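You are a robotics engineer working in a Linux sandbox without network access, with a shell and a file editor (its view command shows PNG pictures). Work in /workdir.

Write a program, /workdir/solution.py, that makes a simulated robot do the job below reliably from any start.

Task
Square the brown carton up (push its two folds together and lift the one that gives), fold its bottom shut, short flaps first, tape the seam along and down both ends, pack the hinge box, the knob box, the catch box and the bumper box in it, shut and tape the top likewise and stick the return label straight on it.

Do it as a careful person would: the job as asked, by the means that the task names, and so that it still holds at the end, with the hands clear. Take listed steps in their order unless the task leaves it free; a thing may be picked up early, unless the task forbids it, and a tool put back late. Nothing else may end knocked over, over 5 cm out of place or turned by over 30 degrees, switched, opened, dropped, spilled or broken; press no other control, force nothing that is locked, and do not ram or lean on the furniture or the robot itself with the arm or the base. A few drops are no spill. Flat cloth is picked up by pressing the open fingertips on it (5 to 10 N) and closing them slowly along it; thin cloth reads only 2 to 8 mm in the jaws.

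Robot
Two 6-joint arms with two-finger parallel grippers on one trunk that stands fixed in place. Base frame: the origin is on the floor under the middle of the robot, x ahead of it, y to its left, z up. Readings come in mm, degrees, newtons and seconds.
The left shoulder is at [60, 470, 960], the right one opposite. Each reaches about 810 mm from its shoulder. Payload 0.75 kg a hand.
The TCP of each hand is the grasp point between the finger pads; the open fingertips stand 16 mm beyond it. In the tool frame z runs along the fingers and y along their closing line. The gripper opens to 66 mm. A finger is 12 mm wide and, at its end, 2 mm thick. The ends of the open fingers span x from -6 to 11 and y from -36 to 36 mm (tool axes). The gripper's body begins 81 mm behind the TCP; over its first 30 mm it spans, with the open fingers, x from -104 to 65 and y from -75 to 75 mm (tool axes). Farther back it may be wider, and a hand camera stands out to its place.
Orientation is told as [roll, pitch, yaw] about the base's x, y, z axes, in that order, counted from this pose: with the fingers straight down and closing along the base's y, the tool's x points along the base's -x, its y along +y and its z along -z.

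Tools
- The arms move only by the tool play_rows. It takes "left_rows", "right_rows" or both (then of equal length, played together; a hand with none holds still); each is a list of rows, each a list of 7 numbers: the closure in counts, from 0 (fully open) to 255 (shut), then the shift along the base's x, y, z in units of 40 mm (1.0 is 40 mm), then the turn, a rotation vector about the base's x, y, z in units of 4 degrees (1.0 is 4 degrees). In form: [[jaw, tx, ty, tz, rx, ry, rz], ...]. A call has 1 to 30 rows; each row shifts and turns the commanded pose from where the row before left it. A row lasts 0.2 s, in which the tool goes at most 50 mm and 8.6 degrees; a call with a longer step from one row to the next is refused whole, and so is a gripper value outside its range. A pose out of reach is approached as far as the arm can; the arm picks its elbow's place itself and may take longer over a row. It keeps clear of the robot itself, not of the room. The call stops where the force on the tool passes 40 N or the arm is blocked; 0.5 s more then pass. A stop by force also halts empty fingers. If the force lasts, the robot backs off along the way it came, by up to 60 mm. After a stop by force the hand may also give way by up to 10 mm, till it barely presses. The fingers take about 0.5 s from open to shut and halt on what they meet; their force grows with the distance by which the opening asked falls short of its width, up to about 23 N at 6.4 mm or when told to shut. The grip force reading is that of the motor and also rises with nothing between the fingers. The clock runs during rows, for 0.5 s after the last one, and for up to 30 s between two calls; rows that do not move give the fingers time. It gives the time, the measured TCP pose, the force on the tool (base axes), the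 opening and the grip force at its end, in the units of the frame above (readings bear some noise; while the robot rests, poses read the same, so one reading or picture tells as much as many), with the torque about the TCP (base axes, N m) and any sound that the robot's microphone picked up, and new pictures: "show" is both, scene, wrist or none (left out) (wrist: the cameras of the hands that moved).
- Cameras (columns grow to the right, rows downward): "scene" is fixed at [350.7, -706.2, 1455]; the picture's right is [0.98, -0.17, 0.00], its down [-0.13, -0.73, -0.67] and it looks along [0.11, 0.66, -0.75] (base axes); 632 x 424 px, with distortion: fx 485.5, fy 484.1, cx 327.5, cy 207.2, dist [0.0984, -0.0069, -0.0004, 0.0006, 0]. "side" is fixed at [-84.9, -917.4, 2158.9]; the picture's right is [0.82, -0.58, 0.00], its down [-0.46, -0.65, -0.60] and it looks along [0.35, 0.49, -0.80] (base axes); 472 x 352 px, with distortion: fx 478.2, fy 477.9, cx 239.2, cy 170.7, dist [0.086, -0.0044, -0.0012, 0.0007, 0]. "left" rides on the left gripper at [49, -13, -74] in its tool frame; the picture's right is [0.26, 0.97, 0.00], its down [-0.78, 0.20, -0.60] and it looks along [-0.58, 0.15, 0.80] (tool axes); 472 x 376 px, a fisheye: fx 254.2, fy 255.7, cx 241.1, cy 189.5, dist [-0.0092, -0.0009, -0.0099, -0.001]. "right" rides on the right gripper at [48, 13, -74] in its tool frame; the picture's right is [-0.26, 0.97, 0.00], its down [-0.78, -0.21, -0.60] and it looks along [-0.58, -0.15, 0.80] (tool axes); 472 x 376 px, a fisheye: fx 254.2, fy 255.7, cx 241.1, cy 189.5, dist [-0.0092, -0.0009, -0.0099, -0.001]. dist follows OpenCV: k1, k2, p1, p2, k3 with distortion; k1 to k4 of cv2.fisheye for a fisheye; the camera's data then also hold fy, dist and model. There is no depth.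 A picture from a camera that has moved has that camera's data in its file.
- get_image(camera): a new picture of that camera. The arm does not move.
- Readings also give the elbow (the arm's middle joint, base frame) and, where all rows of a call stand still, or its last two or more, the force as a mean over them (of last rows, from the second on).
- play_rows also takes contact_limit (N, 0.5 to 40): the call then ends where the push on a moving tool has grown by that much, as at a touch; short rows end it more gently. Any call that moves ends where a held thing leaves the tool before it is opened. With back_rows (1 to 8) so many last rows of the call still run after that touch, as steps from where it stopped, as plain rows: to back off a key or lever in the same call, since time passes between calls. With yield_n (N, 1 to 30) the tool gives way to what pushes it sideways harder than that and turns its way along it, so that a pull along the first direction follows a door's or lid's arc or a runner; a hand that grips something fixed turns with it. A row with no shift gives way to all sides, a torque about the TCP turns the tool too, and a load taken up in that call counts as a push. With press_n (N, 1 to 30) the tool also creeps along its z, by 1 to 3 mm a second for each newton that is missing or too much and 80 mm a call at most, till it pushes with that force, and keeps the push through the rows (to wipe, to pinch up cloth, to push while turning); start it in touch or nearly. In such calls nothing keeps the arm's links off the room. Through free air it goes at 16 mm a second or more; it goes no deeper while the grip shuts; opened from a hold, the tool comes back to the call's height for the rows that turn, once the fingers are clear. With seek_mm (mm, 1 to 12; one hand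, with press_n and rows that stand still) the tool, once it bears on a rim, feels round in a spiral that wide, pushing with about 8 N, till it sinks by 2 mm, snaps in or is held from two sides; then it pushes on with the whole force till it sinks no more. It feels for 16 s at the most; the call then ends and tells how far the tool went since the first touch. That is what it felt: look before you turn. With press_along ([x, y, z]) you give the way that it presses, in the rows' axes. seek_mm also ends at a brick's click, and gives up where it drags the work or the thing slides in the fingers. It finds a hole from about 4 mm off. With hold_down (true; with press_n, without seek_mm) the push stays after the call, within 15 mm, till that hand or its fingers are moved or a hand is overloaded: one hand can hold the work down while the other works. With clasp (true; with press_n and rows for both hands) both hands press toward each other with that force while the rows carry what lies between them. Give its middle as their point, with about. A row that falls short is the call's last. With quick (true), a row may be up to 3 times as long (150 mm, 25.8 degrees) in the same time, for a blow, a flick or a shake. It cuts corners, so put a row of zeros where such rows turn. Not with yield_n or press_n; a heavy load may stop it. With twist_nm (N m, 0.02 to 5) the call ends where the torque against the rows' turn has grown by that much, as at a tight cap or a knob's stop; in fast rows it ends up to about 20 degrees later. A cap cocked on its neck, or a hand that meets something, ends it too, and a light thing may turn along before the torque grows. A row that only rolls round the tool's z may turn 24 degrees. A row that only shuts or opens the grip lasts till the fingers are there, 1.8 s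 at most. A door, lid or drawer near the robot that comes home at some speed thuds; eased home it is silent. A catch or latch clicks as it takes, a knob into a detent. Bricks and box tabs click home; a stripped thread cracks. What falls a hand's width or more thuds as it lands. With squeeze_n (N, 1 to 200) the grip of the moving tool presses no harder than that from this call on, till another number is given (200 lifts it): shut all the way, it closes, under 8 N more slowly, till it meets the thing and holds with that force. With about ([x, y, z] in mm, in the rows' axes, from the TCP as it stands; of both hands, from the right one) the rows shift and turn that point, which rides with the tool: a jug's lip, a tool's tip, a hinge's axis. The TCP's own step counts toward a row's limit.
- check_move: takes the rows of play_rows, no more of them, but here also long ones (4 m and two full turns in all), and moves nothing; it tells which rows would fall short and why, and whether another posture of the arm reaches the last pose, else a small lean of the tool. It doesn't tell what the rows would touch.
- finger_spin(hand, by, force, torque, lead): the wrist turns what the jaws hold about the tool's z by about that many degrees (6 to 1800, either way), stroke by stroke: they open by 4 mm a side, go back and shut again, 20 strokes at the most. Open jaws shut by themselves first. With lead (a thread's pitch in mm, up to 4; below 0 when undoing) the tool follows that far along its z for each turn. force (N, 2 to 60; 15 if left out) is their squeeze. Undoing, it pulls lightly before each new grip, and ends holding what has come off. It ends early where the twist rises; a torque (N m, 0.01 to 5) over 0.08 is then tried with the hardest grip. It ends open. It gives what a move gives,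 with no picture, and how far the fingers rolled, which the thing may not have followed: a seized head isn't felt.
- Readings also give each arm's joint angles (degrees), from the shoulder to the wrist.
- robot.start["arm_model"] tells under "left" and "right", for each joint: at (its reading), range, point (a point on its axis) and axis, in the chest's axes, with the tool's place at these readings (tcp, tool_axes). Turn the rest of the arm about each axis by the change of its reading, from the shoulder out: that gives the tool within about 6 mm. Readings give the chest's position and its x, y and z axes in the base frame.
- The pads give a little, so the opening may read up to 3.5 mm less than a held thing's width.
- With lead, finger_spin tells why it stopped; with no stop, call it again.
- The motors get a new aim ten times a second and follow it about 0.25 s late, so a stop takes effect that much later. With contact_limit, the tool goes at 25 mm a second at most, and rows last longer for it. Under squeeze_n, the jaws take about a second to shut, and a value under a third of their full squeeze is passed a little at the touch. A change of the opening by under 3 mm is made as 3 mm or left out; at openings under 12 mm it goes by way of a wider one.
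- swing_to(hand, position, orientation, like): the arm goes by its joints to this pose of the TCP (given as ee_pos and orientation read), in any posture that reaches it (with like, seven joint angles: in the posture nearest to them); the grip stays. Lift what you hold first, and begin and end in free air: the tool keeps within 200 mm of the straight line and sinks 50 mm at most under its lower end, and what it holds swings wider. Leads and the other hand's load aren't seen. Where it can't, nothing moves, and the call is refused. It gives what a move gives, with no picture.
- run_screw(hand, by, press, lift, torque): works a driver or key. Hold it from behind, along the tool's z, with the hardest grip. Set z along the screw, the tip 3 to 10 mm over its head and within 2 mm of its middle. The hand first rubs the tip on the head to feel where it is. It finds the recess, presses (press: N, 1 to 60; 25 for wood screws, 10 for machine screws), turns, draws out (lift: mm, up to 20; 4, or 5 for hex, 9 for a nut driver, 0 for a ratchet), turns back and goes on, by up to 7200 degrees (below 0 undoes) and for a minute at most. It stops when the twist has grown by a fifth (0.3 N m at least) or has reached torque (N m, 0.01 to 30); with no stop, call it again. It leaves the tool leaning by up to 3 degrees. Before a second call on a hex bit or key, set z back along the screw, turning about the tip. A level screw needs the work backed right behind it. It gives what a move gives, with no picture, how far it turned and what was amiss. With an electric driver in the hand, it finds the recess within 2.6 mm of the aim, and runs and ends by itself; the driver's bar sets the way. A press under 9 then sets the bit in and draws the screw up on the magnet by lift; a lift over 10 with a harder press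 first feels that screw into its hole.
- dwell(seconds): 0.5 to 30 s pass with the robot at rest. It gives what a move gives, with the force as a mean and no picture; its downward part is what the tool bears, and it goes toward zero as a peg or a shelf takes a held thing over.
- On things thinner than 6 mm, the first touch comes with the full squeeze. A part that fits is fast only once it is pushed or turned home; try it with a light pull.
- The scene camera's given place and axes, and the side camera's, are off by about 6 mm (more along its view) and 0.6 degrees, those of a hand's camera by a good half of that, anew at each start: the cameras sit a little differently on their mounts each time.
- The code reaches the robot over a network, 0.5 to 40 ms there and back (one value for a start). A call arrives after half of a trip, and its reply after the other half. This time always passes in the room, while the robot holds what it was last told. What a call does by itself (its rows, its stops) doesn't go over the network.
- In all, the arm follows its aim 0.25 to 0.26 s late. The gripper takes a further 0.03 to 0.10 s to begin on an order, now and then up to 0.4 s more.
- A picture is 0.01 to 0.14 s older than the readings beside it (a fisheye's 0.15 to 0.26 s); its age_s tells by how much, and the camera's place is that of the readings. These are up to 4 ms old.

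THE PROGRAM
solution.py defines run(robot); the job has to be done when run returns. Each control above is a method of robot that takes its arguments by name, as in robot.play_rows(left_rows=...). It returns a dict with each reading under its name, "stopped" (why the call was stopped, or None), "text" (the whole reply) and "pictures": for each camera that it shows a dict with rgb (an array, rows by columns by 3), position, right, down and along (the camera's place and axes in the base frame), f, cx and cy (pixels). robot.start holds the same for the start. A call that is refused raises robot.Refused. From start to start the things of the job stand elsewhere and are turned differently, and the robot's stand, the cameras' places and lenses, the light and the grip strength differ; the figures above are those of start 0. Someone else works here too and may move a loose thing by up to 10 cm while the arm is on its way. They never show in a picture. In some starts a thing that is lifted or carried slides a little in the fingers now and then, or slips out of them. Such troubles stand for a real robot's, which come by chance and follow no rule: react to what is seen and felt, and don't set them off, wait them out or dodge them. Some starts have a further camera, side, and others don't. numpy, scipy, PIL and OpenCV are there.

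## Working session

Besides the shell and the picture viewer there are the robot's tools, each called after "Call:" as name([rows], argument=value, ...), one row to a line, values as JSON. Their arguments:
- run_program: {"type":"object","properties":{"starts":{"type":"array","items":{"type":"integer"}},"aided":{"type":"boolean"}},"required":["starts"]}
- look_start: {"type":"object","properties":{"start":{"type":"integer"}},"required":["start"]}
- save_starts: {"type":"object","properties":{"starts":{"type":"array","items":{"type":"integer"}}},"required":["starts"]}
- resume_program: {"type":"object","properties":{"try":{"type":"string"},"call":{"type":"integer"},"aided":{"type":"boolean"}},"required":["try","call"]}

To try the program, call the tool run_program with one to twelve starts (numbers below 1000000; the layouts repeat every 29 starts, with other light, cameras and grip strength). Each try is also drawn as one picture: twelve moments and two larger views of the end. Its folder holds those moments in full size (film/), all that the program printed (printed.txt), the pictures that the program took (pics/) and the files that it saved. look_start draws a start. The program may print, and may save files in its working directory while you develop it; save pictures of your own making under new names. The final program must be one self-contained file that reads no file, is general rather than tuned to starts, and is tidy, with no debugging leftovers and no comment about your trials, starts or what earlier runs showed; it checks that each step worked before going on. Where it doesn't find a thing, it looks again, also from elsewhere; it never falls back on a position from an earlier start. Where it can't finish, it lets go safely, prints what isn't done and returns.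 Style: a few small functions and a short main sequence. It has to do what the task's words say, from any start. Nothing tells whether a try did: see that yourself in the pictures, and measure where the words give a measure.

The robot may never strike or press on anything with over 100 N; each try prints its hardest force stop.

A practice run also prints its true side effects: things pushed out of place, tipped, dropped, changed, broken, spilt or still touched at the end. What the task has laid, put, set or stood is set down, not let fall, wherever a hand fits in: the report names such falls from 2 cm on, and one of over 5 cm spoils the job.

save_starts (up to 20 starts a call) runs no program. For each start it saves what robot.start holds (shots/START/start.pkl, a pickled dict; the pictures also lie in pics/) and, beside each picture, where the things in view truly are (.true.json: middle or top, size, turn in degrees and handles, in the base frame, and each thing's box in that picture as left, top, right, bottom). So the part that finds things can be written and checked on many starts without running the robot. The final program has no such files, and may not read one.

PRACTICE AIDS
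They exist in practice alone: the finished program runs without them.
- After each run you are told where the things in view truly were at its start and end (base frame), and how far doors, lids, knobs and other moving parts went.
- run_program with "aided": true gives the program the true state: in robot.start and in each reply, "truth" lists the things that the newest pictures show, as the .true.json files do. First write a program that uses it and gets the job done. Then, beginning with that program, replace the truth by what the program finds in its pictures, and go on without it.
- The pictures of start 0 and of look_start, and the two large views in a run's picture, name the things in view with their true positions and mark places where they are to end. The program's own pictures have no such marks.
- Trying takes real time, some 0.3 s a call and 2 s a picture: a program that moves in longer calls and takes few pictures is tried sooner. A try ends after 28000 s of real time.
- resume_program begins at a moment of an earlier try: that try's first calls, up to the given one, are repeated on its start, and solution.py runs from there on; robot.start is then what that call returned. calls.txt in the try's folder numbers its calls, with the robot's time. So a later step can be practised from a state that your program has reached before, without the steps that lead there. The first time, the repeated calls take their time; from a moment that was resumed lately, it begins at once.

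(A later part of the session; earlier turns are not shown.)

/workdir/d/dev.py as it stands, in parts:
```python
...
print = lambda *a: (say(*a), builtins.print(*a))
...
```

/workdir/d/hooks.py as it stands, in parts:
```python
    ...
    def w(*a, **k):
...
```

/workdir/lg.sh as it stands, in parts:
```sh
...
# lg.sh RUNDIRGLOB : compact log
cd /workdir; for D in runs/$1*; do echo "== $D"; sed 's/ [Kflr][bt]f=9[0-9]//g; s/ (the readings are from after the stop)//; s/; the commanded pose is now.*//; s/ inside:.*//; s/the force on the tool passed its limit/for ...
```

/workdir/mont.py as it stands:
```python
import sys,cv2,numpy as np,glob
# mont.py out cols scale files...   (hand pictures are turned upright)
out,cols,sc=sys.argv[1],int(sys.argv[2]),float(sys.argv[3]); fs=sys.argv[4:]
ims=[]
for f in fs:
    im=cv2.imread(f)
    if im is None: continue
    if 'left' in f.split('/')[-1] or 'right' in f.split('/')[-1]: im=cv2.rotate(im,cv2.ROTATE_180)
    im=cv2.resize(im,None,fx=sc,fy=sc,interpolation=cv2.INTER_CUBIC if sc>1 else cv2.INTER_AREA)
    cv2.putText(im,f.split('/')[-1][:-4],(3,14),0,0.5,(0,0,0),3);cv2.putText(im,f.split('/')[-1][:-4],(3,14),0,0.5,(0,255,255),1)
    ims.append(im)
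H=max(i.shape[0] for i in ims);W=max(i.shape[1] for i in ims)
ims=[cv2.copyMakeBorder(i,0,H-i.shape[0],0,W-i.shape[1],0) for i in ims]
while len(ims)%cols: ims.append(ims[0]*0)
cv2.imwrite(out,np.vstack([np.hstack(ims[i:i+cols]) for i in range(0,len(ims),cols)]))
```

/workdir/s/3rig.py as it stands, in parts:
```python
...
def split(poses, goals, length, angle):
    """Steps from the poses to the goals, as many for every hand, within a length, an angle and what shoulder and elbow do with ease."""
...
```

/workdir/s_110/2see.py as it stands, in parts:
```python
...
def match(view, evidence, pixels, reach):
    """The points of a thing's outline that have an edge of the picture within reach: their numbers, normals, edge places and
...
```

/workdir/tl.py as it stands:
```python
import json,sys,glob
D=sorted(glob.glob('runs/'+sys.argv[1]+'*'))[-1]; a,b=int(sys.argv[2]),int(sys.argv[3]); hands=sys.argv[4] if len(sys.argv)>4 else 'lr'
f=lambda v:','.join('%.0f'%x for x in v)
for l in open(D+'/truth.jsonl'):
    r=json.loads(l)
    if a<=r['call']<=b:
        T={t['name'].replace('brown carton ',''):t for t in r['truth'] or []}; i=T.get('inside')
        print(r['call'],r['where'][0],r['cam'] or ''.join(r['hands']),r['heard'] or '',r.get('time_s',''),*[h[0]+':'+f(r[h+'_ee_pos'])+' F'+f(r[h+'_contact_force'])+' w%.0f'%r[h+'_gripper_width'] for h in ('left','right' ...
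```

```bash
cd /workdir; for k in 9 1 3 7 11; do echo "-- $k"; awk '/== 8/{f=1} f' runs/111_start$k/log.txt | grep -v '^\[step\|^==' | sed 's/ \[76.0, 114.0, 0.0\]//; s/ [Kflr][bt]f=9[0-9]//g; s/ inside:.*//; s/; the commanded.*//' | cut -c1-150 | head -14; done
```

```text
-- 9
  #555 !! hands (99, 0) slack (-5, 'l', 0)
  #574 !! hands (99, 0) slack (0, 'l', 0)
  #575 !! hands (99, 0) slack (0, 'l', 0)
   shut #577 tip -1,-55,88 e -1,3,8 w0.0 F 11,4,-0 ('label', '2,-16,85', 'y-1 t0',, [815.0, 834.0])
   off #581 tip 1,-122,214 e 1,-0,-1 w0.0 F 1,1,-2 ('label', '4,-95,184', 'y0 t43',, [887.0, 961.0])
  #584_62 feeder  None err False 0.04/1 
[take_label] #584 t=1071  lw=88 carton:453,-144,792 y-50 t90
   down #588 tip -42,30,120 e 0,0,5 w0.0 F 2,-0,2 ('label', '-1,25,116', 'y-90 t3',, [845.0, 867.0])
   back #595 tip -105,28,105 e 9,-2,35 w0.0 F -0,1,18 ('label', '-6,25,106', 'y-90 t0',, [844.0, 847.0])
   wiped #602 tip -114,30,152 e -4,-0,-10 w0.0 F 2,-0,-8 ('label', '-18,28,129', 'y-89 t14',, [855.0, 883.0])
[lay_label] #602 t=1115  lw=88 carton:437,-121,816 y-50 t89
  #603 view_carton:1 {'heard': 'thud'}
   label -3,30 0.7 0.86/52
[done] #608 t=1123  lw=88 carton:407,-96,792 y-47 t90
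-- 1
  #513 !! hands (99, 0) slack (-5, 'l', 0)
   shut #535 tip 2,-54,88 e 2,4,7 w0.0 F -1,-0,3 ('label', '-1,-17,84', 'y1 t0',, [815.0, 834.0])
   off #539 tip -0,-123,213 e -0,-1,-2 w0.0 F 4,4,-2 ('label', '-1,-97,184', 'y1 t43',, [887.0, 960.0])
  #542_56 feeder  None err False 0.05/2 
[take_label] #542 t=980  lw=89 carton:452,-140,792 y-48 t90
   down #546 tip -40,33,119 e 2,2,4 w0.0 F -1,0,4 ('label', '-2,33,114', 'y-88 t0',, [845.0, 864.0])
   back #553 tip -102,31,107 e 11,0,37 w0.0 F -14,2,25 ('label', '-9,34,106', 'y-88 t0',, [844.0, 847.0])
   wiped #560 tip -114,31,146 e -3,1,-17 w0.0 F 2,-1,-10 ('label', '-20,34,131', 'y-88 t8',, [862.0, 879.0])
[lay_label] #560 t=1024  lw=89 carton:437,-120,819 y-48 t90
  #565_57 upright  None err False 0.11/36 -0,103,90,90,90,90
   label -73,33 6.6 0.18/11
Gave up because the label is not seen straight on the carton. Not done: stick the label on.
-- 3
  #525 !! hands (99, 0) slack (-4, 'l', 0)
   shut #547 tip 0,-53,88 e 0,5,8 w0.0 F -1,-2,2 ('label', '-0,-12,84', 'y1 t0',, [815.0, 834.0])
   off #551 tip -1,-122,212 e -1,-0,-3 w0.0 F 5,4,-2 ('label', '-2,-93,182', 'y1 t43',, [885.0, 959.0])
  #554_57 feeder  None err False 0.08/4 
[take_label] #554 t=1012  lw=88 carton:452,-140,792 y-50 t90
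   down #558 tip -42,31,118 e 0,0,3 w0.0 F 0,0,3 ('label', '-1,30,114', 'y-89 t1',, [845.0, 864.0])
   back #565 tip -103,31,106 e 11,-1,36 w0.0 F -6,2,22 ('label', '-5,31,106', 'y-89 t0',, [844.0, 847.0])
   wiped #572 tip -114,31,144 e -4,1,-18 w0.0 F 2,-1,-9 ('label', '-16,32,128', 'y-89 t9',, [859.0, 878.0])
[lay_label] #572 t=1056  lw=88 carton:438,-121,817 y-49 t90
  #577_58 upright  None err False 0.09/24 -1,103,90,90,90,90
   label -81,29 12.5 0.14/9
Gave up because the label is not seen straight on the carton. Not done: stick the label on.
-- 7
  #511 !! hands (99, 0) slack (-5, 'l', 0)
   shut #533 tip -1,-55,87 e -1,3,7 w0.0 F 5,5,-2 ('label', '3,-8,85', 'y-0 t0',, [815.0, 834.0])
   off #537 tip 1,-122,212 e 1,-0,-3 w0.0 F 5,4,-2 ('label', '7,-88,183', 'y-0 t43',, [886.0, 960.0])
  #540_55 feeder  None err False 0.10/4 
[take_label] #540 t=995  lw=88 carton:458,-142,792 y-50 t90
   down #544 tip -40,33,118 e 2,3,3 w0.0 F 1,-0,2 ('label', '5,33,114', 'y-89 t1',, [845.0, 864.0])
   back #551 tip -102,31,106 e 12,-0,36 w0.0 F -1,1,18 ('label', '2,33,106', 'y-89 t0',, [844.0, 847.0])
   wiped #558 tip -112,33,143 e -1,3,-20 w0.0 F 2,-1,-9 ('label', '-8,35,126', 'y-89 t9',, [857.0, 876.0])
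[lay_label] #558 t=1038  lw=88 carton:446,-125,815 y-50 t90
  #559 STOP ['view_carton:1', 'label_top:5'] stopped in row 5 (left hand): the arm was blocked (hand on something outside)
Gave up because a move was stopped: stopped in row 5 (left hand): the arm was blocked (hand on something outside)
-- 11
  #612 !! hands (99, 0) slack (-4, 'l', 0)
   shut #634 tip 2,-54,89 e 2,4,9 w0.0 F 4,1,2 ('label', '3,-10,84', 'y1 t0',, [815.0, 834.0])
   off #638 tip 2,-123,213 e 2,-1,-2 w0.0 F 2,-0,-4 ('label', '3,-89,182', 'y1 t43',, [885.0, 959.0])
  #641_62 feeder  None err False 0.10/4 
[take_label] #641 t=1193  lw=88 carton:460,-140,792 y-51 t90
   down #645 tip -39,30,118 e 2,-0,3 w0.0 F -0,0,3 ('label', '7,32,114', 'y-89 t2',, [845.0, 864.0])
   back #652 tip -102,30,105 e 12,-1,35 w0.0 F -8,2,22 ('label', '2,33,106', 'y-89 t0',, [844.0, 847.0])
   wiped #659 tip -111,29,144 e -1,-1,-19 w0.0 F 3,-1,-9 ('label', '-8,37,132', 'y-88 t7',, [864.0, 880.0])
[lay_label] #659 t=1237  lw=88 carton:449,-120,821 y-49 t90
  #664_63 upright  None err False 0.11/38 4,103,90,90,90,88
   label -6,32 -1.0 0.10/6
Gave up because the label is not seen straight on the carton. Not done: stick the label on.
```

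```bash
cd /workdir; P=runs/111_start3/pics; ls $P/*.png | tail -22 | xargs -n1 basename | tr '\n' ' '; python3 mont.py v/a.png 3 1.0 $(ls $P/*_left.png $P/*_right.png | sort | tail -8 | head -6); python3 tl.py 111_start3 555 572 l
```

```text
572_right.png 573_scene.png 574_side.png 577_left.png 579_left.png 584_left.png 585_right.png 588_left.png 589_right.png 590_left.png 591_scene.png 592_side.png 595_left.png 596_right.png 602_left.png 603_right.png 609_left.png 610_right.png 612_left.png 613_right.png 614_scene.png 615_side.png 555 lay_label:5 l  1016.4 l:399,-156,960 F-2,8,1 w0 
556 lay_label:6 l  1020.8 l:379,-134,865 F0,-0,3 w0 
557 label_tell:2 left   
558 label_tell:3 right   
559 lay_label:8 r  1024.0 l:379,-134,865 F2,-1,5 w0 
560 lay_label:9 r  1027.0 l:379,-134,865 F-0,-0,5 w0 
561 lay_label:10 l  1028.1 l:379,-133,861 F-1,3,4 w14 
562 lay_label:11 l  1030.6 l:340,-90,866 F2,-7,-4 w0 
563 lay_label:12 l  1032.7 l:338,-89,854 F-3,6,22 w0 
564 label_tell:2 left   
565 label_tell:3 right   
566 lay_label:15 r  1039.6 l:339,-89,853 F-3,7,22 w0 
567 lay_label:15 r  1046.1 l:339,-90,853 F-4,9,22 w0 
568 lay_label:15 r  1052.7 l:340,-89,853 F-0,1,20 w0 
569 lay_label:15 r  1055.0 l:339,-90,853 F-2,4,21 w0 
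570 lay_label:16 l  1056.3 l:332,-80,892 F1,-2,-9 w0 
571 label_tell:2 left   
572 label_tell:3 right   
```

View /workdir/v/a.png

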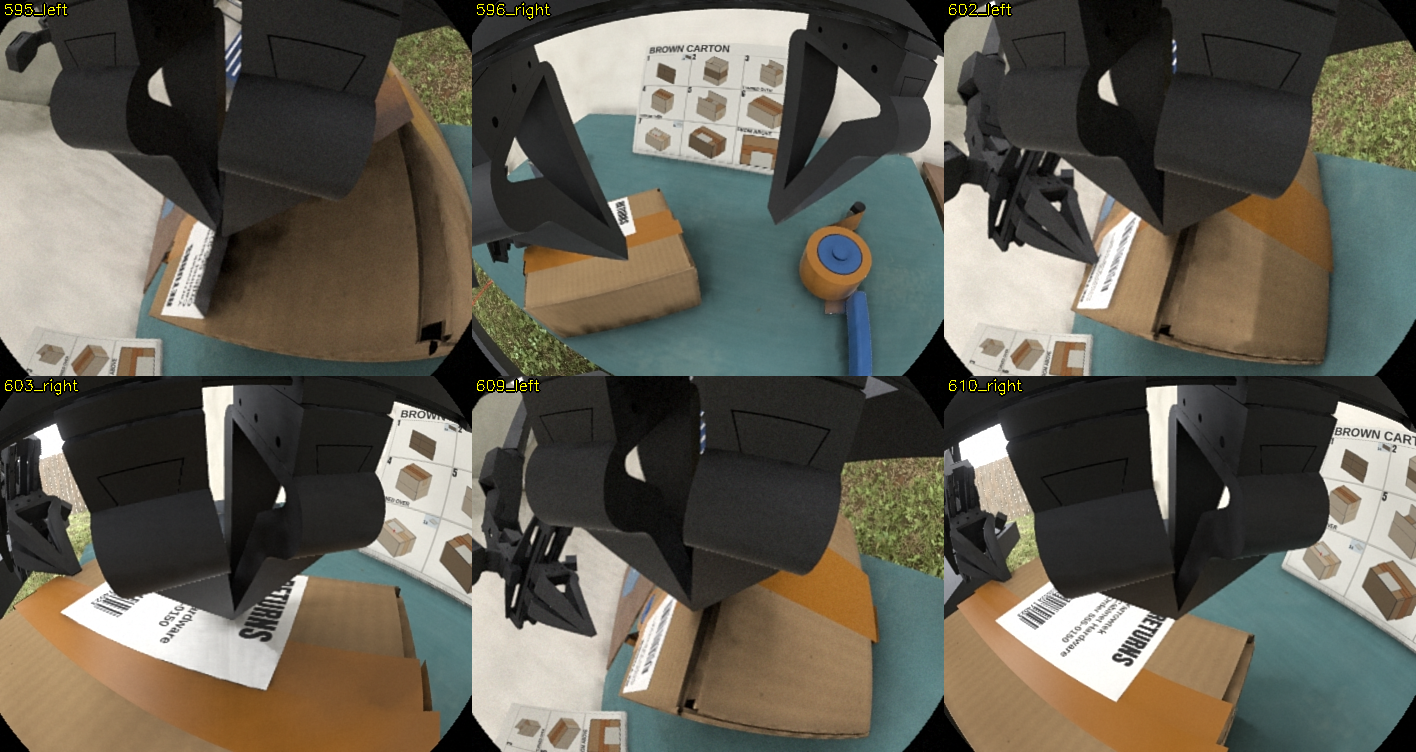

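```bash
cd /workdir; python3 - <<'E'
import cv2,numpy as np
P='runs/111_start3/pics/'
ims=[cv2.resize(np.uint8(255*(cv2.rotate(cv2.imread(P+f),cv2.ROTATE_180)[150:300,150:300]/255.)**0.55),None,fx=3,fy=3,interpolation=cv2.INTER_CUBIC) for f in ('602_left.png','609_left.png','612_left.png')]
cv2.imwrite('v/a.png',np.hstack(ims))
E
```

```text
(no output)
```

View /workdir/v/a.png

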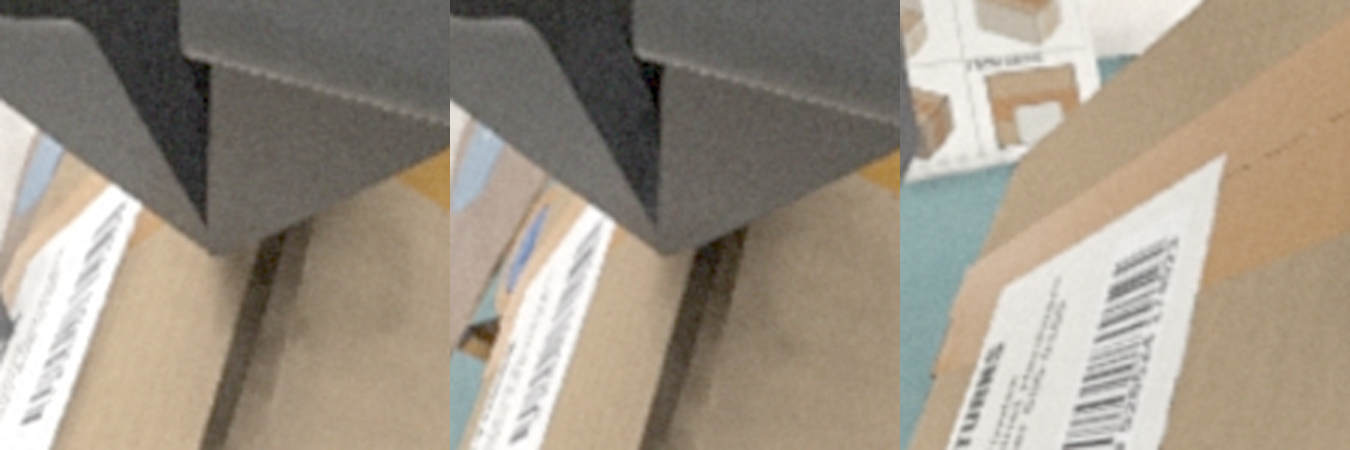

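```bash
cd /workdir; cat > tq.py <<'E'
import sys,glob,re
for D in sorted(glob.glob('runs/'+sys.argv[1]+'*'),key=lambda d:int(d.split('start')[1])):
    if len(sys.argv)>2 and D.split('start')[1] not in sys.argv[2:]: continue
    row=[]; print('==',D[5:])
    for l in open(D+'/log.txt'):
        m=re.match(r' +([-0-9,]+) (\S*) rd (\S+) #(\d+) tr (\S+) .* a(-?\d+) F \S+ w(\d+)',l)
        if m:
            a=m[1].split(','); h=m[2].replace('rip','r').replace('snap','S')
            if len(a)>3 or h or a[0]=='144': row.append(f"{a[0]},{a[1]}>{m[5]}{h}")
        elif l.startswith('[lay_tape]') : print('  ',l.split()[1],' '.join(row)); row=[]
        elif 'FAILED lay_tape' in l: row.append('FAIL '+l[18:60].strip())
        elif l.startswith('   tape'): print('      ',[min(map(int,p.split(','))) for p in l[8:].split('|')])
E
python3 tq.py 111
```

```text
== 111_start0
   #184 -126,-38>-125,6,-39r -126,-24>-126,3,-24r -126,-11>-126,2,-11r -105,14>-103,10,13r -66,14>-67,10,13r 90,14>94,7,13rrr 144,0>148,6,2 126,-22>127,-9,-35r 126,-49>127,-11,-64r
       [65, 84, 29]
   #472 -126,-38>-124,-6,-41rSrSrSr -126,-24>-126,-10,-29 -126,-6>-124,-10,-12 -105,14>-103,-2,14Sr FAIL the tape broke
   #530 -126,-38>-126,-6,-42rSrSr -126,-24>-125,-9,-28 -126,-7>-126,-9,-14 -105,14>-102,3,13Sr FAIL the tape broke
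   #586 -126,-38>-127,-9,-43rSr -126,-24>-126,-9,-29 -126,-7>-126,-10,-12 -105,14>-102,-2,13Sr FAIL the tape broke
== 111_start1
   #168 -126,-38>-125,3,-41r -126,-24>-125,2,-27r -126,-7>-125,3,-8r -105,14>-100,5,13r -66,14>-67,5,12r 90,14>91,6,13rrr 144,0>142,5,-0 126,-22>125,-2,-24rr 126,-49>126,-2,-53r
       [54, 89, 27]
   #491 -126,-38>-126,-3,-40rSr -126,-24>-125,-5,-26r -126,-9>-126,-7,-13 -105,14>-105,-2,13r -66,14>-67,-4,13r 90,14>90,1,13rrr 144,0>147,-1,-5r 126,-22>126,-4,-21rr 126,-49>126,-1,-48r
       [61, 84, 34]
== 111_start2
   #196 -126,-38>-124,8,-39r -126,-24>-124,6,-27r -126,-8>-125,7,-10r -105,14>-104,-1,13r -66,14>-67,-3,14r 90,14>92,-4,13rrr 144,0>145,-5,3 126,-22>126,-8,-20rr 126,-49>126,-6,-51r
       [36, 87, 22]
== 111_start3
   #195 -126,-38>-125,0,-42r -126,-24>-126,-2,-30r -126,-6>-127,-2,-12r -105,14>-108,1,12r -66,14>-82,5,13r 90,14>83,5,13rrr 144,0>144,1,-5r 126,-22>126,1,-29r 126,-49>126,4,-58r
       [43, 81, 35]
   #503 -126,-38>-126,-6,-35rSr -126,-24>-125,-10,-27 -126,-10>-125,-12,-16 -105,14>-104,-2,13r -66,14>-68,-2,13r 90,14>95,8,13rrr 144,0>151,8,-1 126,-22>126,7,-30r 126,-49>126,4,-61rSr
       [43, 80, 41]
== 111_start4
   #227 -126,-38>-126,11,-38r -126,-24>-126,8,-24 -126,-10>-124,8,-9r -105,14>-106,1,13r -66,14>-73,5,13r 90,14>86,6,13rrr 144,0>145,4,-0r 126,-22>126,-1,-24rr 126,-49>126,-2,-54r
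       [27, 89, 25]
== 111_start5
   #242 -126,-38>-125,9,-28r -126,-24>-125,10,-9r -126,-19>-126,11,-4 -105,14>-126,6,-4 -95,14>-125,7,-1 FAIL the roller does not get over the carton's
   #306 -126,-38>-125,3,-37r -126,-24>-126,3,-20 -126,-10>-125,1,-5r FAIL a move was stopped: out of reach
== 111_start6
   #187 -126,-38>-126,2,-42r -126,-24>-125,1,-28r -126,-12>-126,-1,-16r -105,14>-105,6,13r -66,14>-74,5,13r 90,14>89,5,13rrr 144,0>150,1,-3 126,-22>125,-9,-22r 126,-49>124,-9,-54r
       [40, 84, 28]
== 111_start7
   #183 -126,-38>-125,10,-31r -126,-24>-126,6,-19 -126,-17>-125,8,-11r -105,14>-105,7,13r -66,14>-67,5,13r 90,14>101,5,13rrr 144,0>147,6,4 126,-22>125,-0,-30r 126,-49>126,0,-59r
       [35, 88, 24]
   #490 -126,-38>-125,-1,-45rSr -126,-24>-125,-3,-30r -126,-7>-125,-5,-11r -105,14>-102,8,13r -66,14>-67,2,13r 90,14>93,13,13rrr 144,0>146,8,-2 126,-22>126,-1,-30r 126,-49>126,-1,-59rSr
       [45, 85, 33]
== 111_start8
   #190 -126,-38>-125,1,-44r -126,-24>-126,-3,-31r -126,-9>-126,-4,-14 -105,14>-103,5,13r -66,14>-70,4,13r 90,14>96,4,13rrr 144,0>146,3,2 126,-22>126,-17,-36r 126,-49>127,-16,-66
       [57, 84, 23]
   #475 -126,-38>-124,-10,-45r -126,-24>-125,-12,-32 -126,-7>-124,-12,-16 -105,14>-103,1,13Sr FAIL the tape broke
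   #529 -126,-38>-126,-7,-45r -126,-24>-127,-9,-33 -126,-7>-125,-11,-17 -105,14>-103,-0,13Sr FAIL the tape broke
   #583 -126,-38>-125,-6,-44rSr -126,-24>-126,-10,-31 -126,-9>-126,-9,-20 -105,14>-103,-1,13Sr FAIL the tape broke
== 111_start9
   #230 -126,-38>-127,8,-39r -126,-24>-126,4,-26r -126,-11>-127,5,-13r -105,14>-106,4,13r -66,14>-73,3,13r 90,14>90,5,13rrr 144,0>143,3,-0r 126,-22>126,2,-30r 126,-49>126,-1,-58r
       [37, 85, 30]
   #533 -126,-38>-125,-0,-42rSr -126,-24>-126,-4,-29r -126,-9>-125,-5,-15 -105,14>-104,2,13r -66,14>-69,-2,13r 90,14>87,8,13rrr 144,0>145,5,-3r 126,-22>126,-5,-27r 126,-49>126,-1,-55rSr
       [22, 82, 35]
== 111_start10
   #207 -126,-38>-122,2,-40r -126,-24>-121,3,-25r -126,-9>-122,0,-11r FAIL the tape gun is not seen in the fingers
       [-3, 91, 0]
   #265 -126,-38>-122,6,-36r -126,-24>-121,2,-22 -126,-14>-123,1,-12r FAIL the tape gun is not seen in the fingers
       [-1, 90, -1]
   #336 -126,-38>-123,9,-32r -126,-24>-124,4,-19r -126,-15>-123,4,-9 -126,26>-127,27,29r FAIL the tape gun is not seen in the fingers
== 111_start11
   #153 -126,-38>-125,8,-40r -126,-24>-125,6,-26r -126,-9>-125,5,-10r FAIL the tape gun is not seen in the fingers
   #203 -126,-38>-125,6,-40r -126,-24>-125,5,-26r -126,-8>-125,4,-11r FAIL the tape gun is not seen in the fingers
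   #278 -126,-38>-125,6,-41r -126,-24>-125,3,-27r -126,-8>-126,4,-11r -105,14>-107,-1,13r -66,14>-70,-3,13r 90,14>89,1,13rrr 144,0>144,-4,1 126,-22>125,-3,-19r 126,-49>126,0,-51r
       [37, 89, 30]
   #590 -126,-38>-124,-3,-38rSr -126,-24>-125,-4,-26 -126,-10>-125,-4,-11 -105,14>-103,-3,13r -66,14>-67,-3,13r 90,14>92,6,13rrr 144,0>148,1,-4 126,-22>127,0,-21r 126,-49>127,-1,-50r 142,-44>153,5,-59Sr
       [44, 85, 35]
```

```bash
cd /workdir; ls; wc -l s/*; cat mk.sh; cat e/full.py; cat s/3rig.py
```

```text
P
P1
P2
P3
P4
__pycache__
base.py
d
e
exp
geo.py
guns.json
last.sh
last_old.sh
lg.sh
mk.sh
mont.py
pics
pk.py
runs
s
s_110
shots
solution.py
src
start0
sub.py
t_a.py
t_cal.py
t_cal2.py
t_cal3.py
t_cl.py
t_cl2.py
t_cl3.py
t_col.py
t_col2.py
t_f.py
t_f2.py
t_fit.py
t_fl.py
t_g1.py
t_g2.py
t_g3.py
t_g4.py
t_gun.py
t_id.py
t_id2.py
t_js.py
t_k.py
t_kin.py
t_kp.py
t_kp2.py
t_lag.py
t_lay.py
t_lay2.py
t_p1.py
t_p2.py
t_p3.py
t_p4.py
t_p5.py
t_p6.py
t_pack.py
t_pack2.py
t_pg.py
t_r1.py
t_r2.py
t_r3.py
t_r4.py
t_r5.py
t_s1.py
t_s2.py
t_shape.py
t_st.py
t_tape.py
t_tape2.py
t_truth.py
t_v1.py
t_view.py
t_x.py
tl.py
tp.sh
tq.py
v
vis.py
  188 s/1geo.py
  235 s/2see.py
  137 s/3rig.py
  100 s/4job.py
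  143 s/5boxes.py
  103 s/6carton.py
  198 s/7flaps.py
  120 s/8pack.py
  207 s/8tape.py
   63 s/8xlabel.py
   81 s/9run.py
 1575 total
#!/bin/bash
# mk.sh e/X.py [try call]   (try: 068 or 068_start6)
cd /workdir; cat s/[0-9]*.py d/dev.py d/hooks.py "$1" > solution.py
if [ -n "$2" ]; then echo "RESUME = '$(base64 -w0 $(ls runs/$2*/ck_$3.bin | head -1))'" >> solution.py; fi
python3 -m py_compile solution.py
def run(robot):
    job, steps = begin(robot), list(STEPS)[FIRST:]
    try:
        while steps:
            say('==', list(STEPS).index(steps[0]), steps[0]); mark(job, 'step')
            STEPS[steps[0]](job)
            del steps[0]
        job.park(*job.hands); mark(job, 'done')
        print("The carton is packed, taped and labelled.")
    except Failed as trouble:
        withdraw(job)
        print(f"Gave up because {trouble}. Not done: {', '.join(steps)}.")
FIRST = 0; GUN[0] = 1; cv2.setNumThreads(1)


# ---------------------------------------------------------------- moving and looking

class Hand:
    """One arm: its pose as read, the reading aimed at, and the command that should bring that reading about."""

    def __init__(self, name, calibration):
        self.name, self.calibration, self.jaw = name, calibration, OPEN

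    def corrected(self, p, R, sign=1):
        return nudged(self.name, p, R, sign * self.calibration.of(self.name)[6:])

    @property
    def pose(self):
        return self.corrected(*self.reading)

    @property
    def aim(self):
        return self.corrected(*self.target)

    def tip(self, aside=0.0):
        p, R = self.pose
        return p + TIP * R[:, 2] + np.sign(R[2, 1]) * aside * R[:, 1]

    def read(self, reply, anew):
        R = Rotation.from_euler("xyz", reply[self.name + "_orientation"], degrees=True).as_matrix() @ tool(0, 0)
        self.reading, self.width = (vec(*reply[self.name + "_ee_pos"]), R), reply[self.name + "_gripper_width"]
        self.force = vec(*reply[self.name + "_contact_force"])
        if anew:
            self.target, self.drift = self.reading, np.zeros(3)
            self.command = self.lead(*self.aim, self.jaw)

    def trim(self, off):
        """What the hand is off its aim in free air goes into the next command."""
        self.command = (self.command[0] + off, *self.command[1:])

    def lead(self, p, R, jaw):
        """Makes the pose the hand's aim, and gives the command that allows for the joints' errors, sag and friction."""
        before, self.target, self.jaw = joints(self.name, *self.target), self.corrected(p, R, -1), jaw
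        q = joints(self.name, *self.target)
        self.drift = np.clip(self.drift + (q - before)[:3] / 0.15, -1, 1)
        load = 6.6 * sin(q[1] + 11.3) + 4.0 * sin(q[1] + q[2])
        extra = vec(0.1, 0.28 + 0.06 * load, 0.42) * self.drift - vec(0, 0.25 + 0.11 * load, 0.45)
        return (*nudged(self.name, *self.target, np.r_[extra, 0, 0, 0]), jaw)


def split(poses, goals, length, angle):
    """Steps from the poses to the goals, as many for every hand, within a length, an angle and what shoulder and elbow do with ease."""
    n = 1
    for h in goals:
        (p, R), (p1, R1) = poses[h][:2], goals[h][:2]
        a, b = joints(h.name, p, R), joints(h.name, p1, R1)
        n = int(np.ceil(max(n, np.linalg.norm(p1 - p) / length, np.linalg.norm(rotvec(R1 @ R.T)) / angle,
                            abs(b[1] - a[1]) / np.interp(b[1], (25, 55), (7, 4)), abs(b[2] - a[2]) / 9)))
    between = lambda a, b, k: (a[0] + k * (b[0] - a[0]), spun(k * rotvec(b[1] @ a[1].T)) @ a[1], b[2])
    return [{h: between(poses[h], goals[h], k / n) for h in goals} for k in range(1, n + 1)]


def flight(hand, goal, floor):
    """Way points that rise, cross joint by joint with all of the hand above the floor height, and come down on the goal."""
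    lifted = lambda pose: within_reach(hand.name, *above(*pose[:2], floor))
    a, b = (joints(hand.name, *lifted(pose)) for pose in (hand.aim, goal))
    way = [lifted(posed(hand.name, a + (b - a) * k)) for k in np.linspace(0, 1, 7)]
    return way[:1] + [(*pose, *goal[2:]) for pose in way[1:]] + [goal]


class Rig:
    """The two arms and the cameras."""

    def __init__(self, robot):
        self.robot, self.calibration = robot, Calibration()
        self.left, self.right = self.hands = Hand("left", self.calibration), Hand("right", self.calibration)
        self.note(robot.start, True)
        self.first = [self.view(*item) for item in robot.start["pictures"].items()]
        self.fixed = [view.camera for view in self.first if not view.read]

    def note(self, reply, anew=False):
        self.reply = reply
        for hand in self.hands:
            hand.read(reply, anew)

    def view(self, camera, data):
        return View(camera, data, self.calibration, {hand.name: hand.reading for hand in self.hands}.get(camera))

    def look(self, *cameras):
        return [self.view(name, self.robot.get_image(camera=name)["pictures"][name]) for name in cameras]

    def move(self, paths, speed=150.0, spin=35.0, rest=0, **options):
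        """The hands go through their way points (TCP, axes[, jaw]) together. Gives the sounds heard meanwhile."""
        paths = {h: [path] if isinstance(path, tuple) else path for h, path in paths.items()}
        steps, heard = [{h: h.command for h in paths}], ""
        for i in range(max(map(len, paths.values()))):
            goals = {h: (*path[min(i, len(path) - 1)], h.jaw)[:3] for h, path in paths.items()}
            for step in split({h: h.aim for h in paths}, goals, 0.2 * speed, 0.2 * spin):
                steps += split(steps[-1], {h: h.lead(*step[h]) for h in paths}, 49.0, 8.4)
        steps += steps[-1:] * rest
        for first in range(0, len(steps) - 1, 30):
            part, rows = steps[first:first + 31], {}
            for h in paths:
                poses, h.command = [step[h] for step in part], part[-1][h]
                rows[h.name + "_rows"] = [[int(b[2]), *((b[0] - a[0]) / 40).tolist(), *(rotvec(b[1] @ a[1].T) / 4).tolist()]
                                          for a, b in zip(poses, poses[1:])]
            reply = self.robot.play_rows(**rows, **options)
            short = re.findall(r"short by ([\d.]+) mm and ([\d.]+) degrees", reply["text"])
            off = max(np.linalg.norm(reply[h.name + "_ee_pos"] - h.command[0]) for h in paths)
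            stop = reply["stopped"] or ("out of reach" if any(float(mm) > 12 or float(deg) > 6 or off > 45 for mm, deg in short) else None)
            self.note(reply, bool(stop))
            if stop:
                raise Failed(f"a move was stopped: {stop}")
            heard += reply.get("heard") or ""
        return heard

    def settle(self, paths, speed=150.0, spin=35.0):
        """A move that comes to rest in free air."""
        self.move(paths, speed, spin, rest=2)
        for hand in paths:
            hand.trim(hand.reading[0] - hand.target[0])

    def fly(self, goals, floor=195):
        self.settle({h: flight(h, goal, floor) for h, goal in goals.items()}, 220, 42)

    def shift(self, hand, by, **options):
        p, R = hand.aim
        self.move({hand: (p + by, R)}, **options)

    def grip(self, hand, jaw, rest=2, **options):
        self.move({hand: (*hand.aim, jaw)}, rest=rest, **options)

    def wait(self, seconds):
        self.note(self.robot.dwell(seconds=seconds))


def gaze(target, distance, azimuth, tilt, roll=0.0):
    """The hand's pose that has a target well in view of its camera, beside the fingers."""
    R = tool(azimuth, tilt, roll)
    return target - R @ vec(48 - distance * sin(15), 0, distance * cos(15) - 74), R
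```

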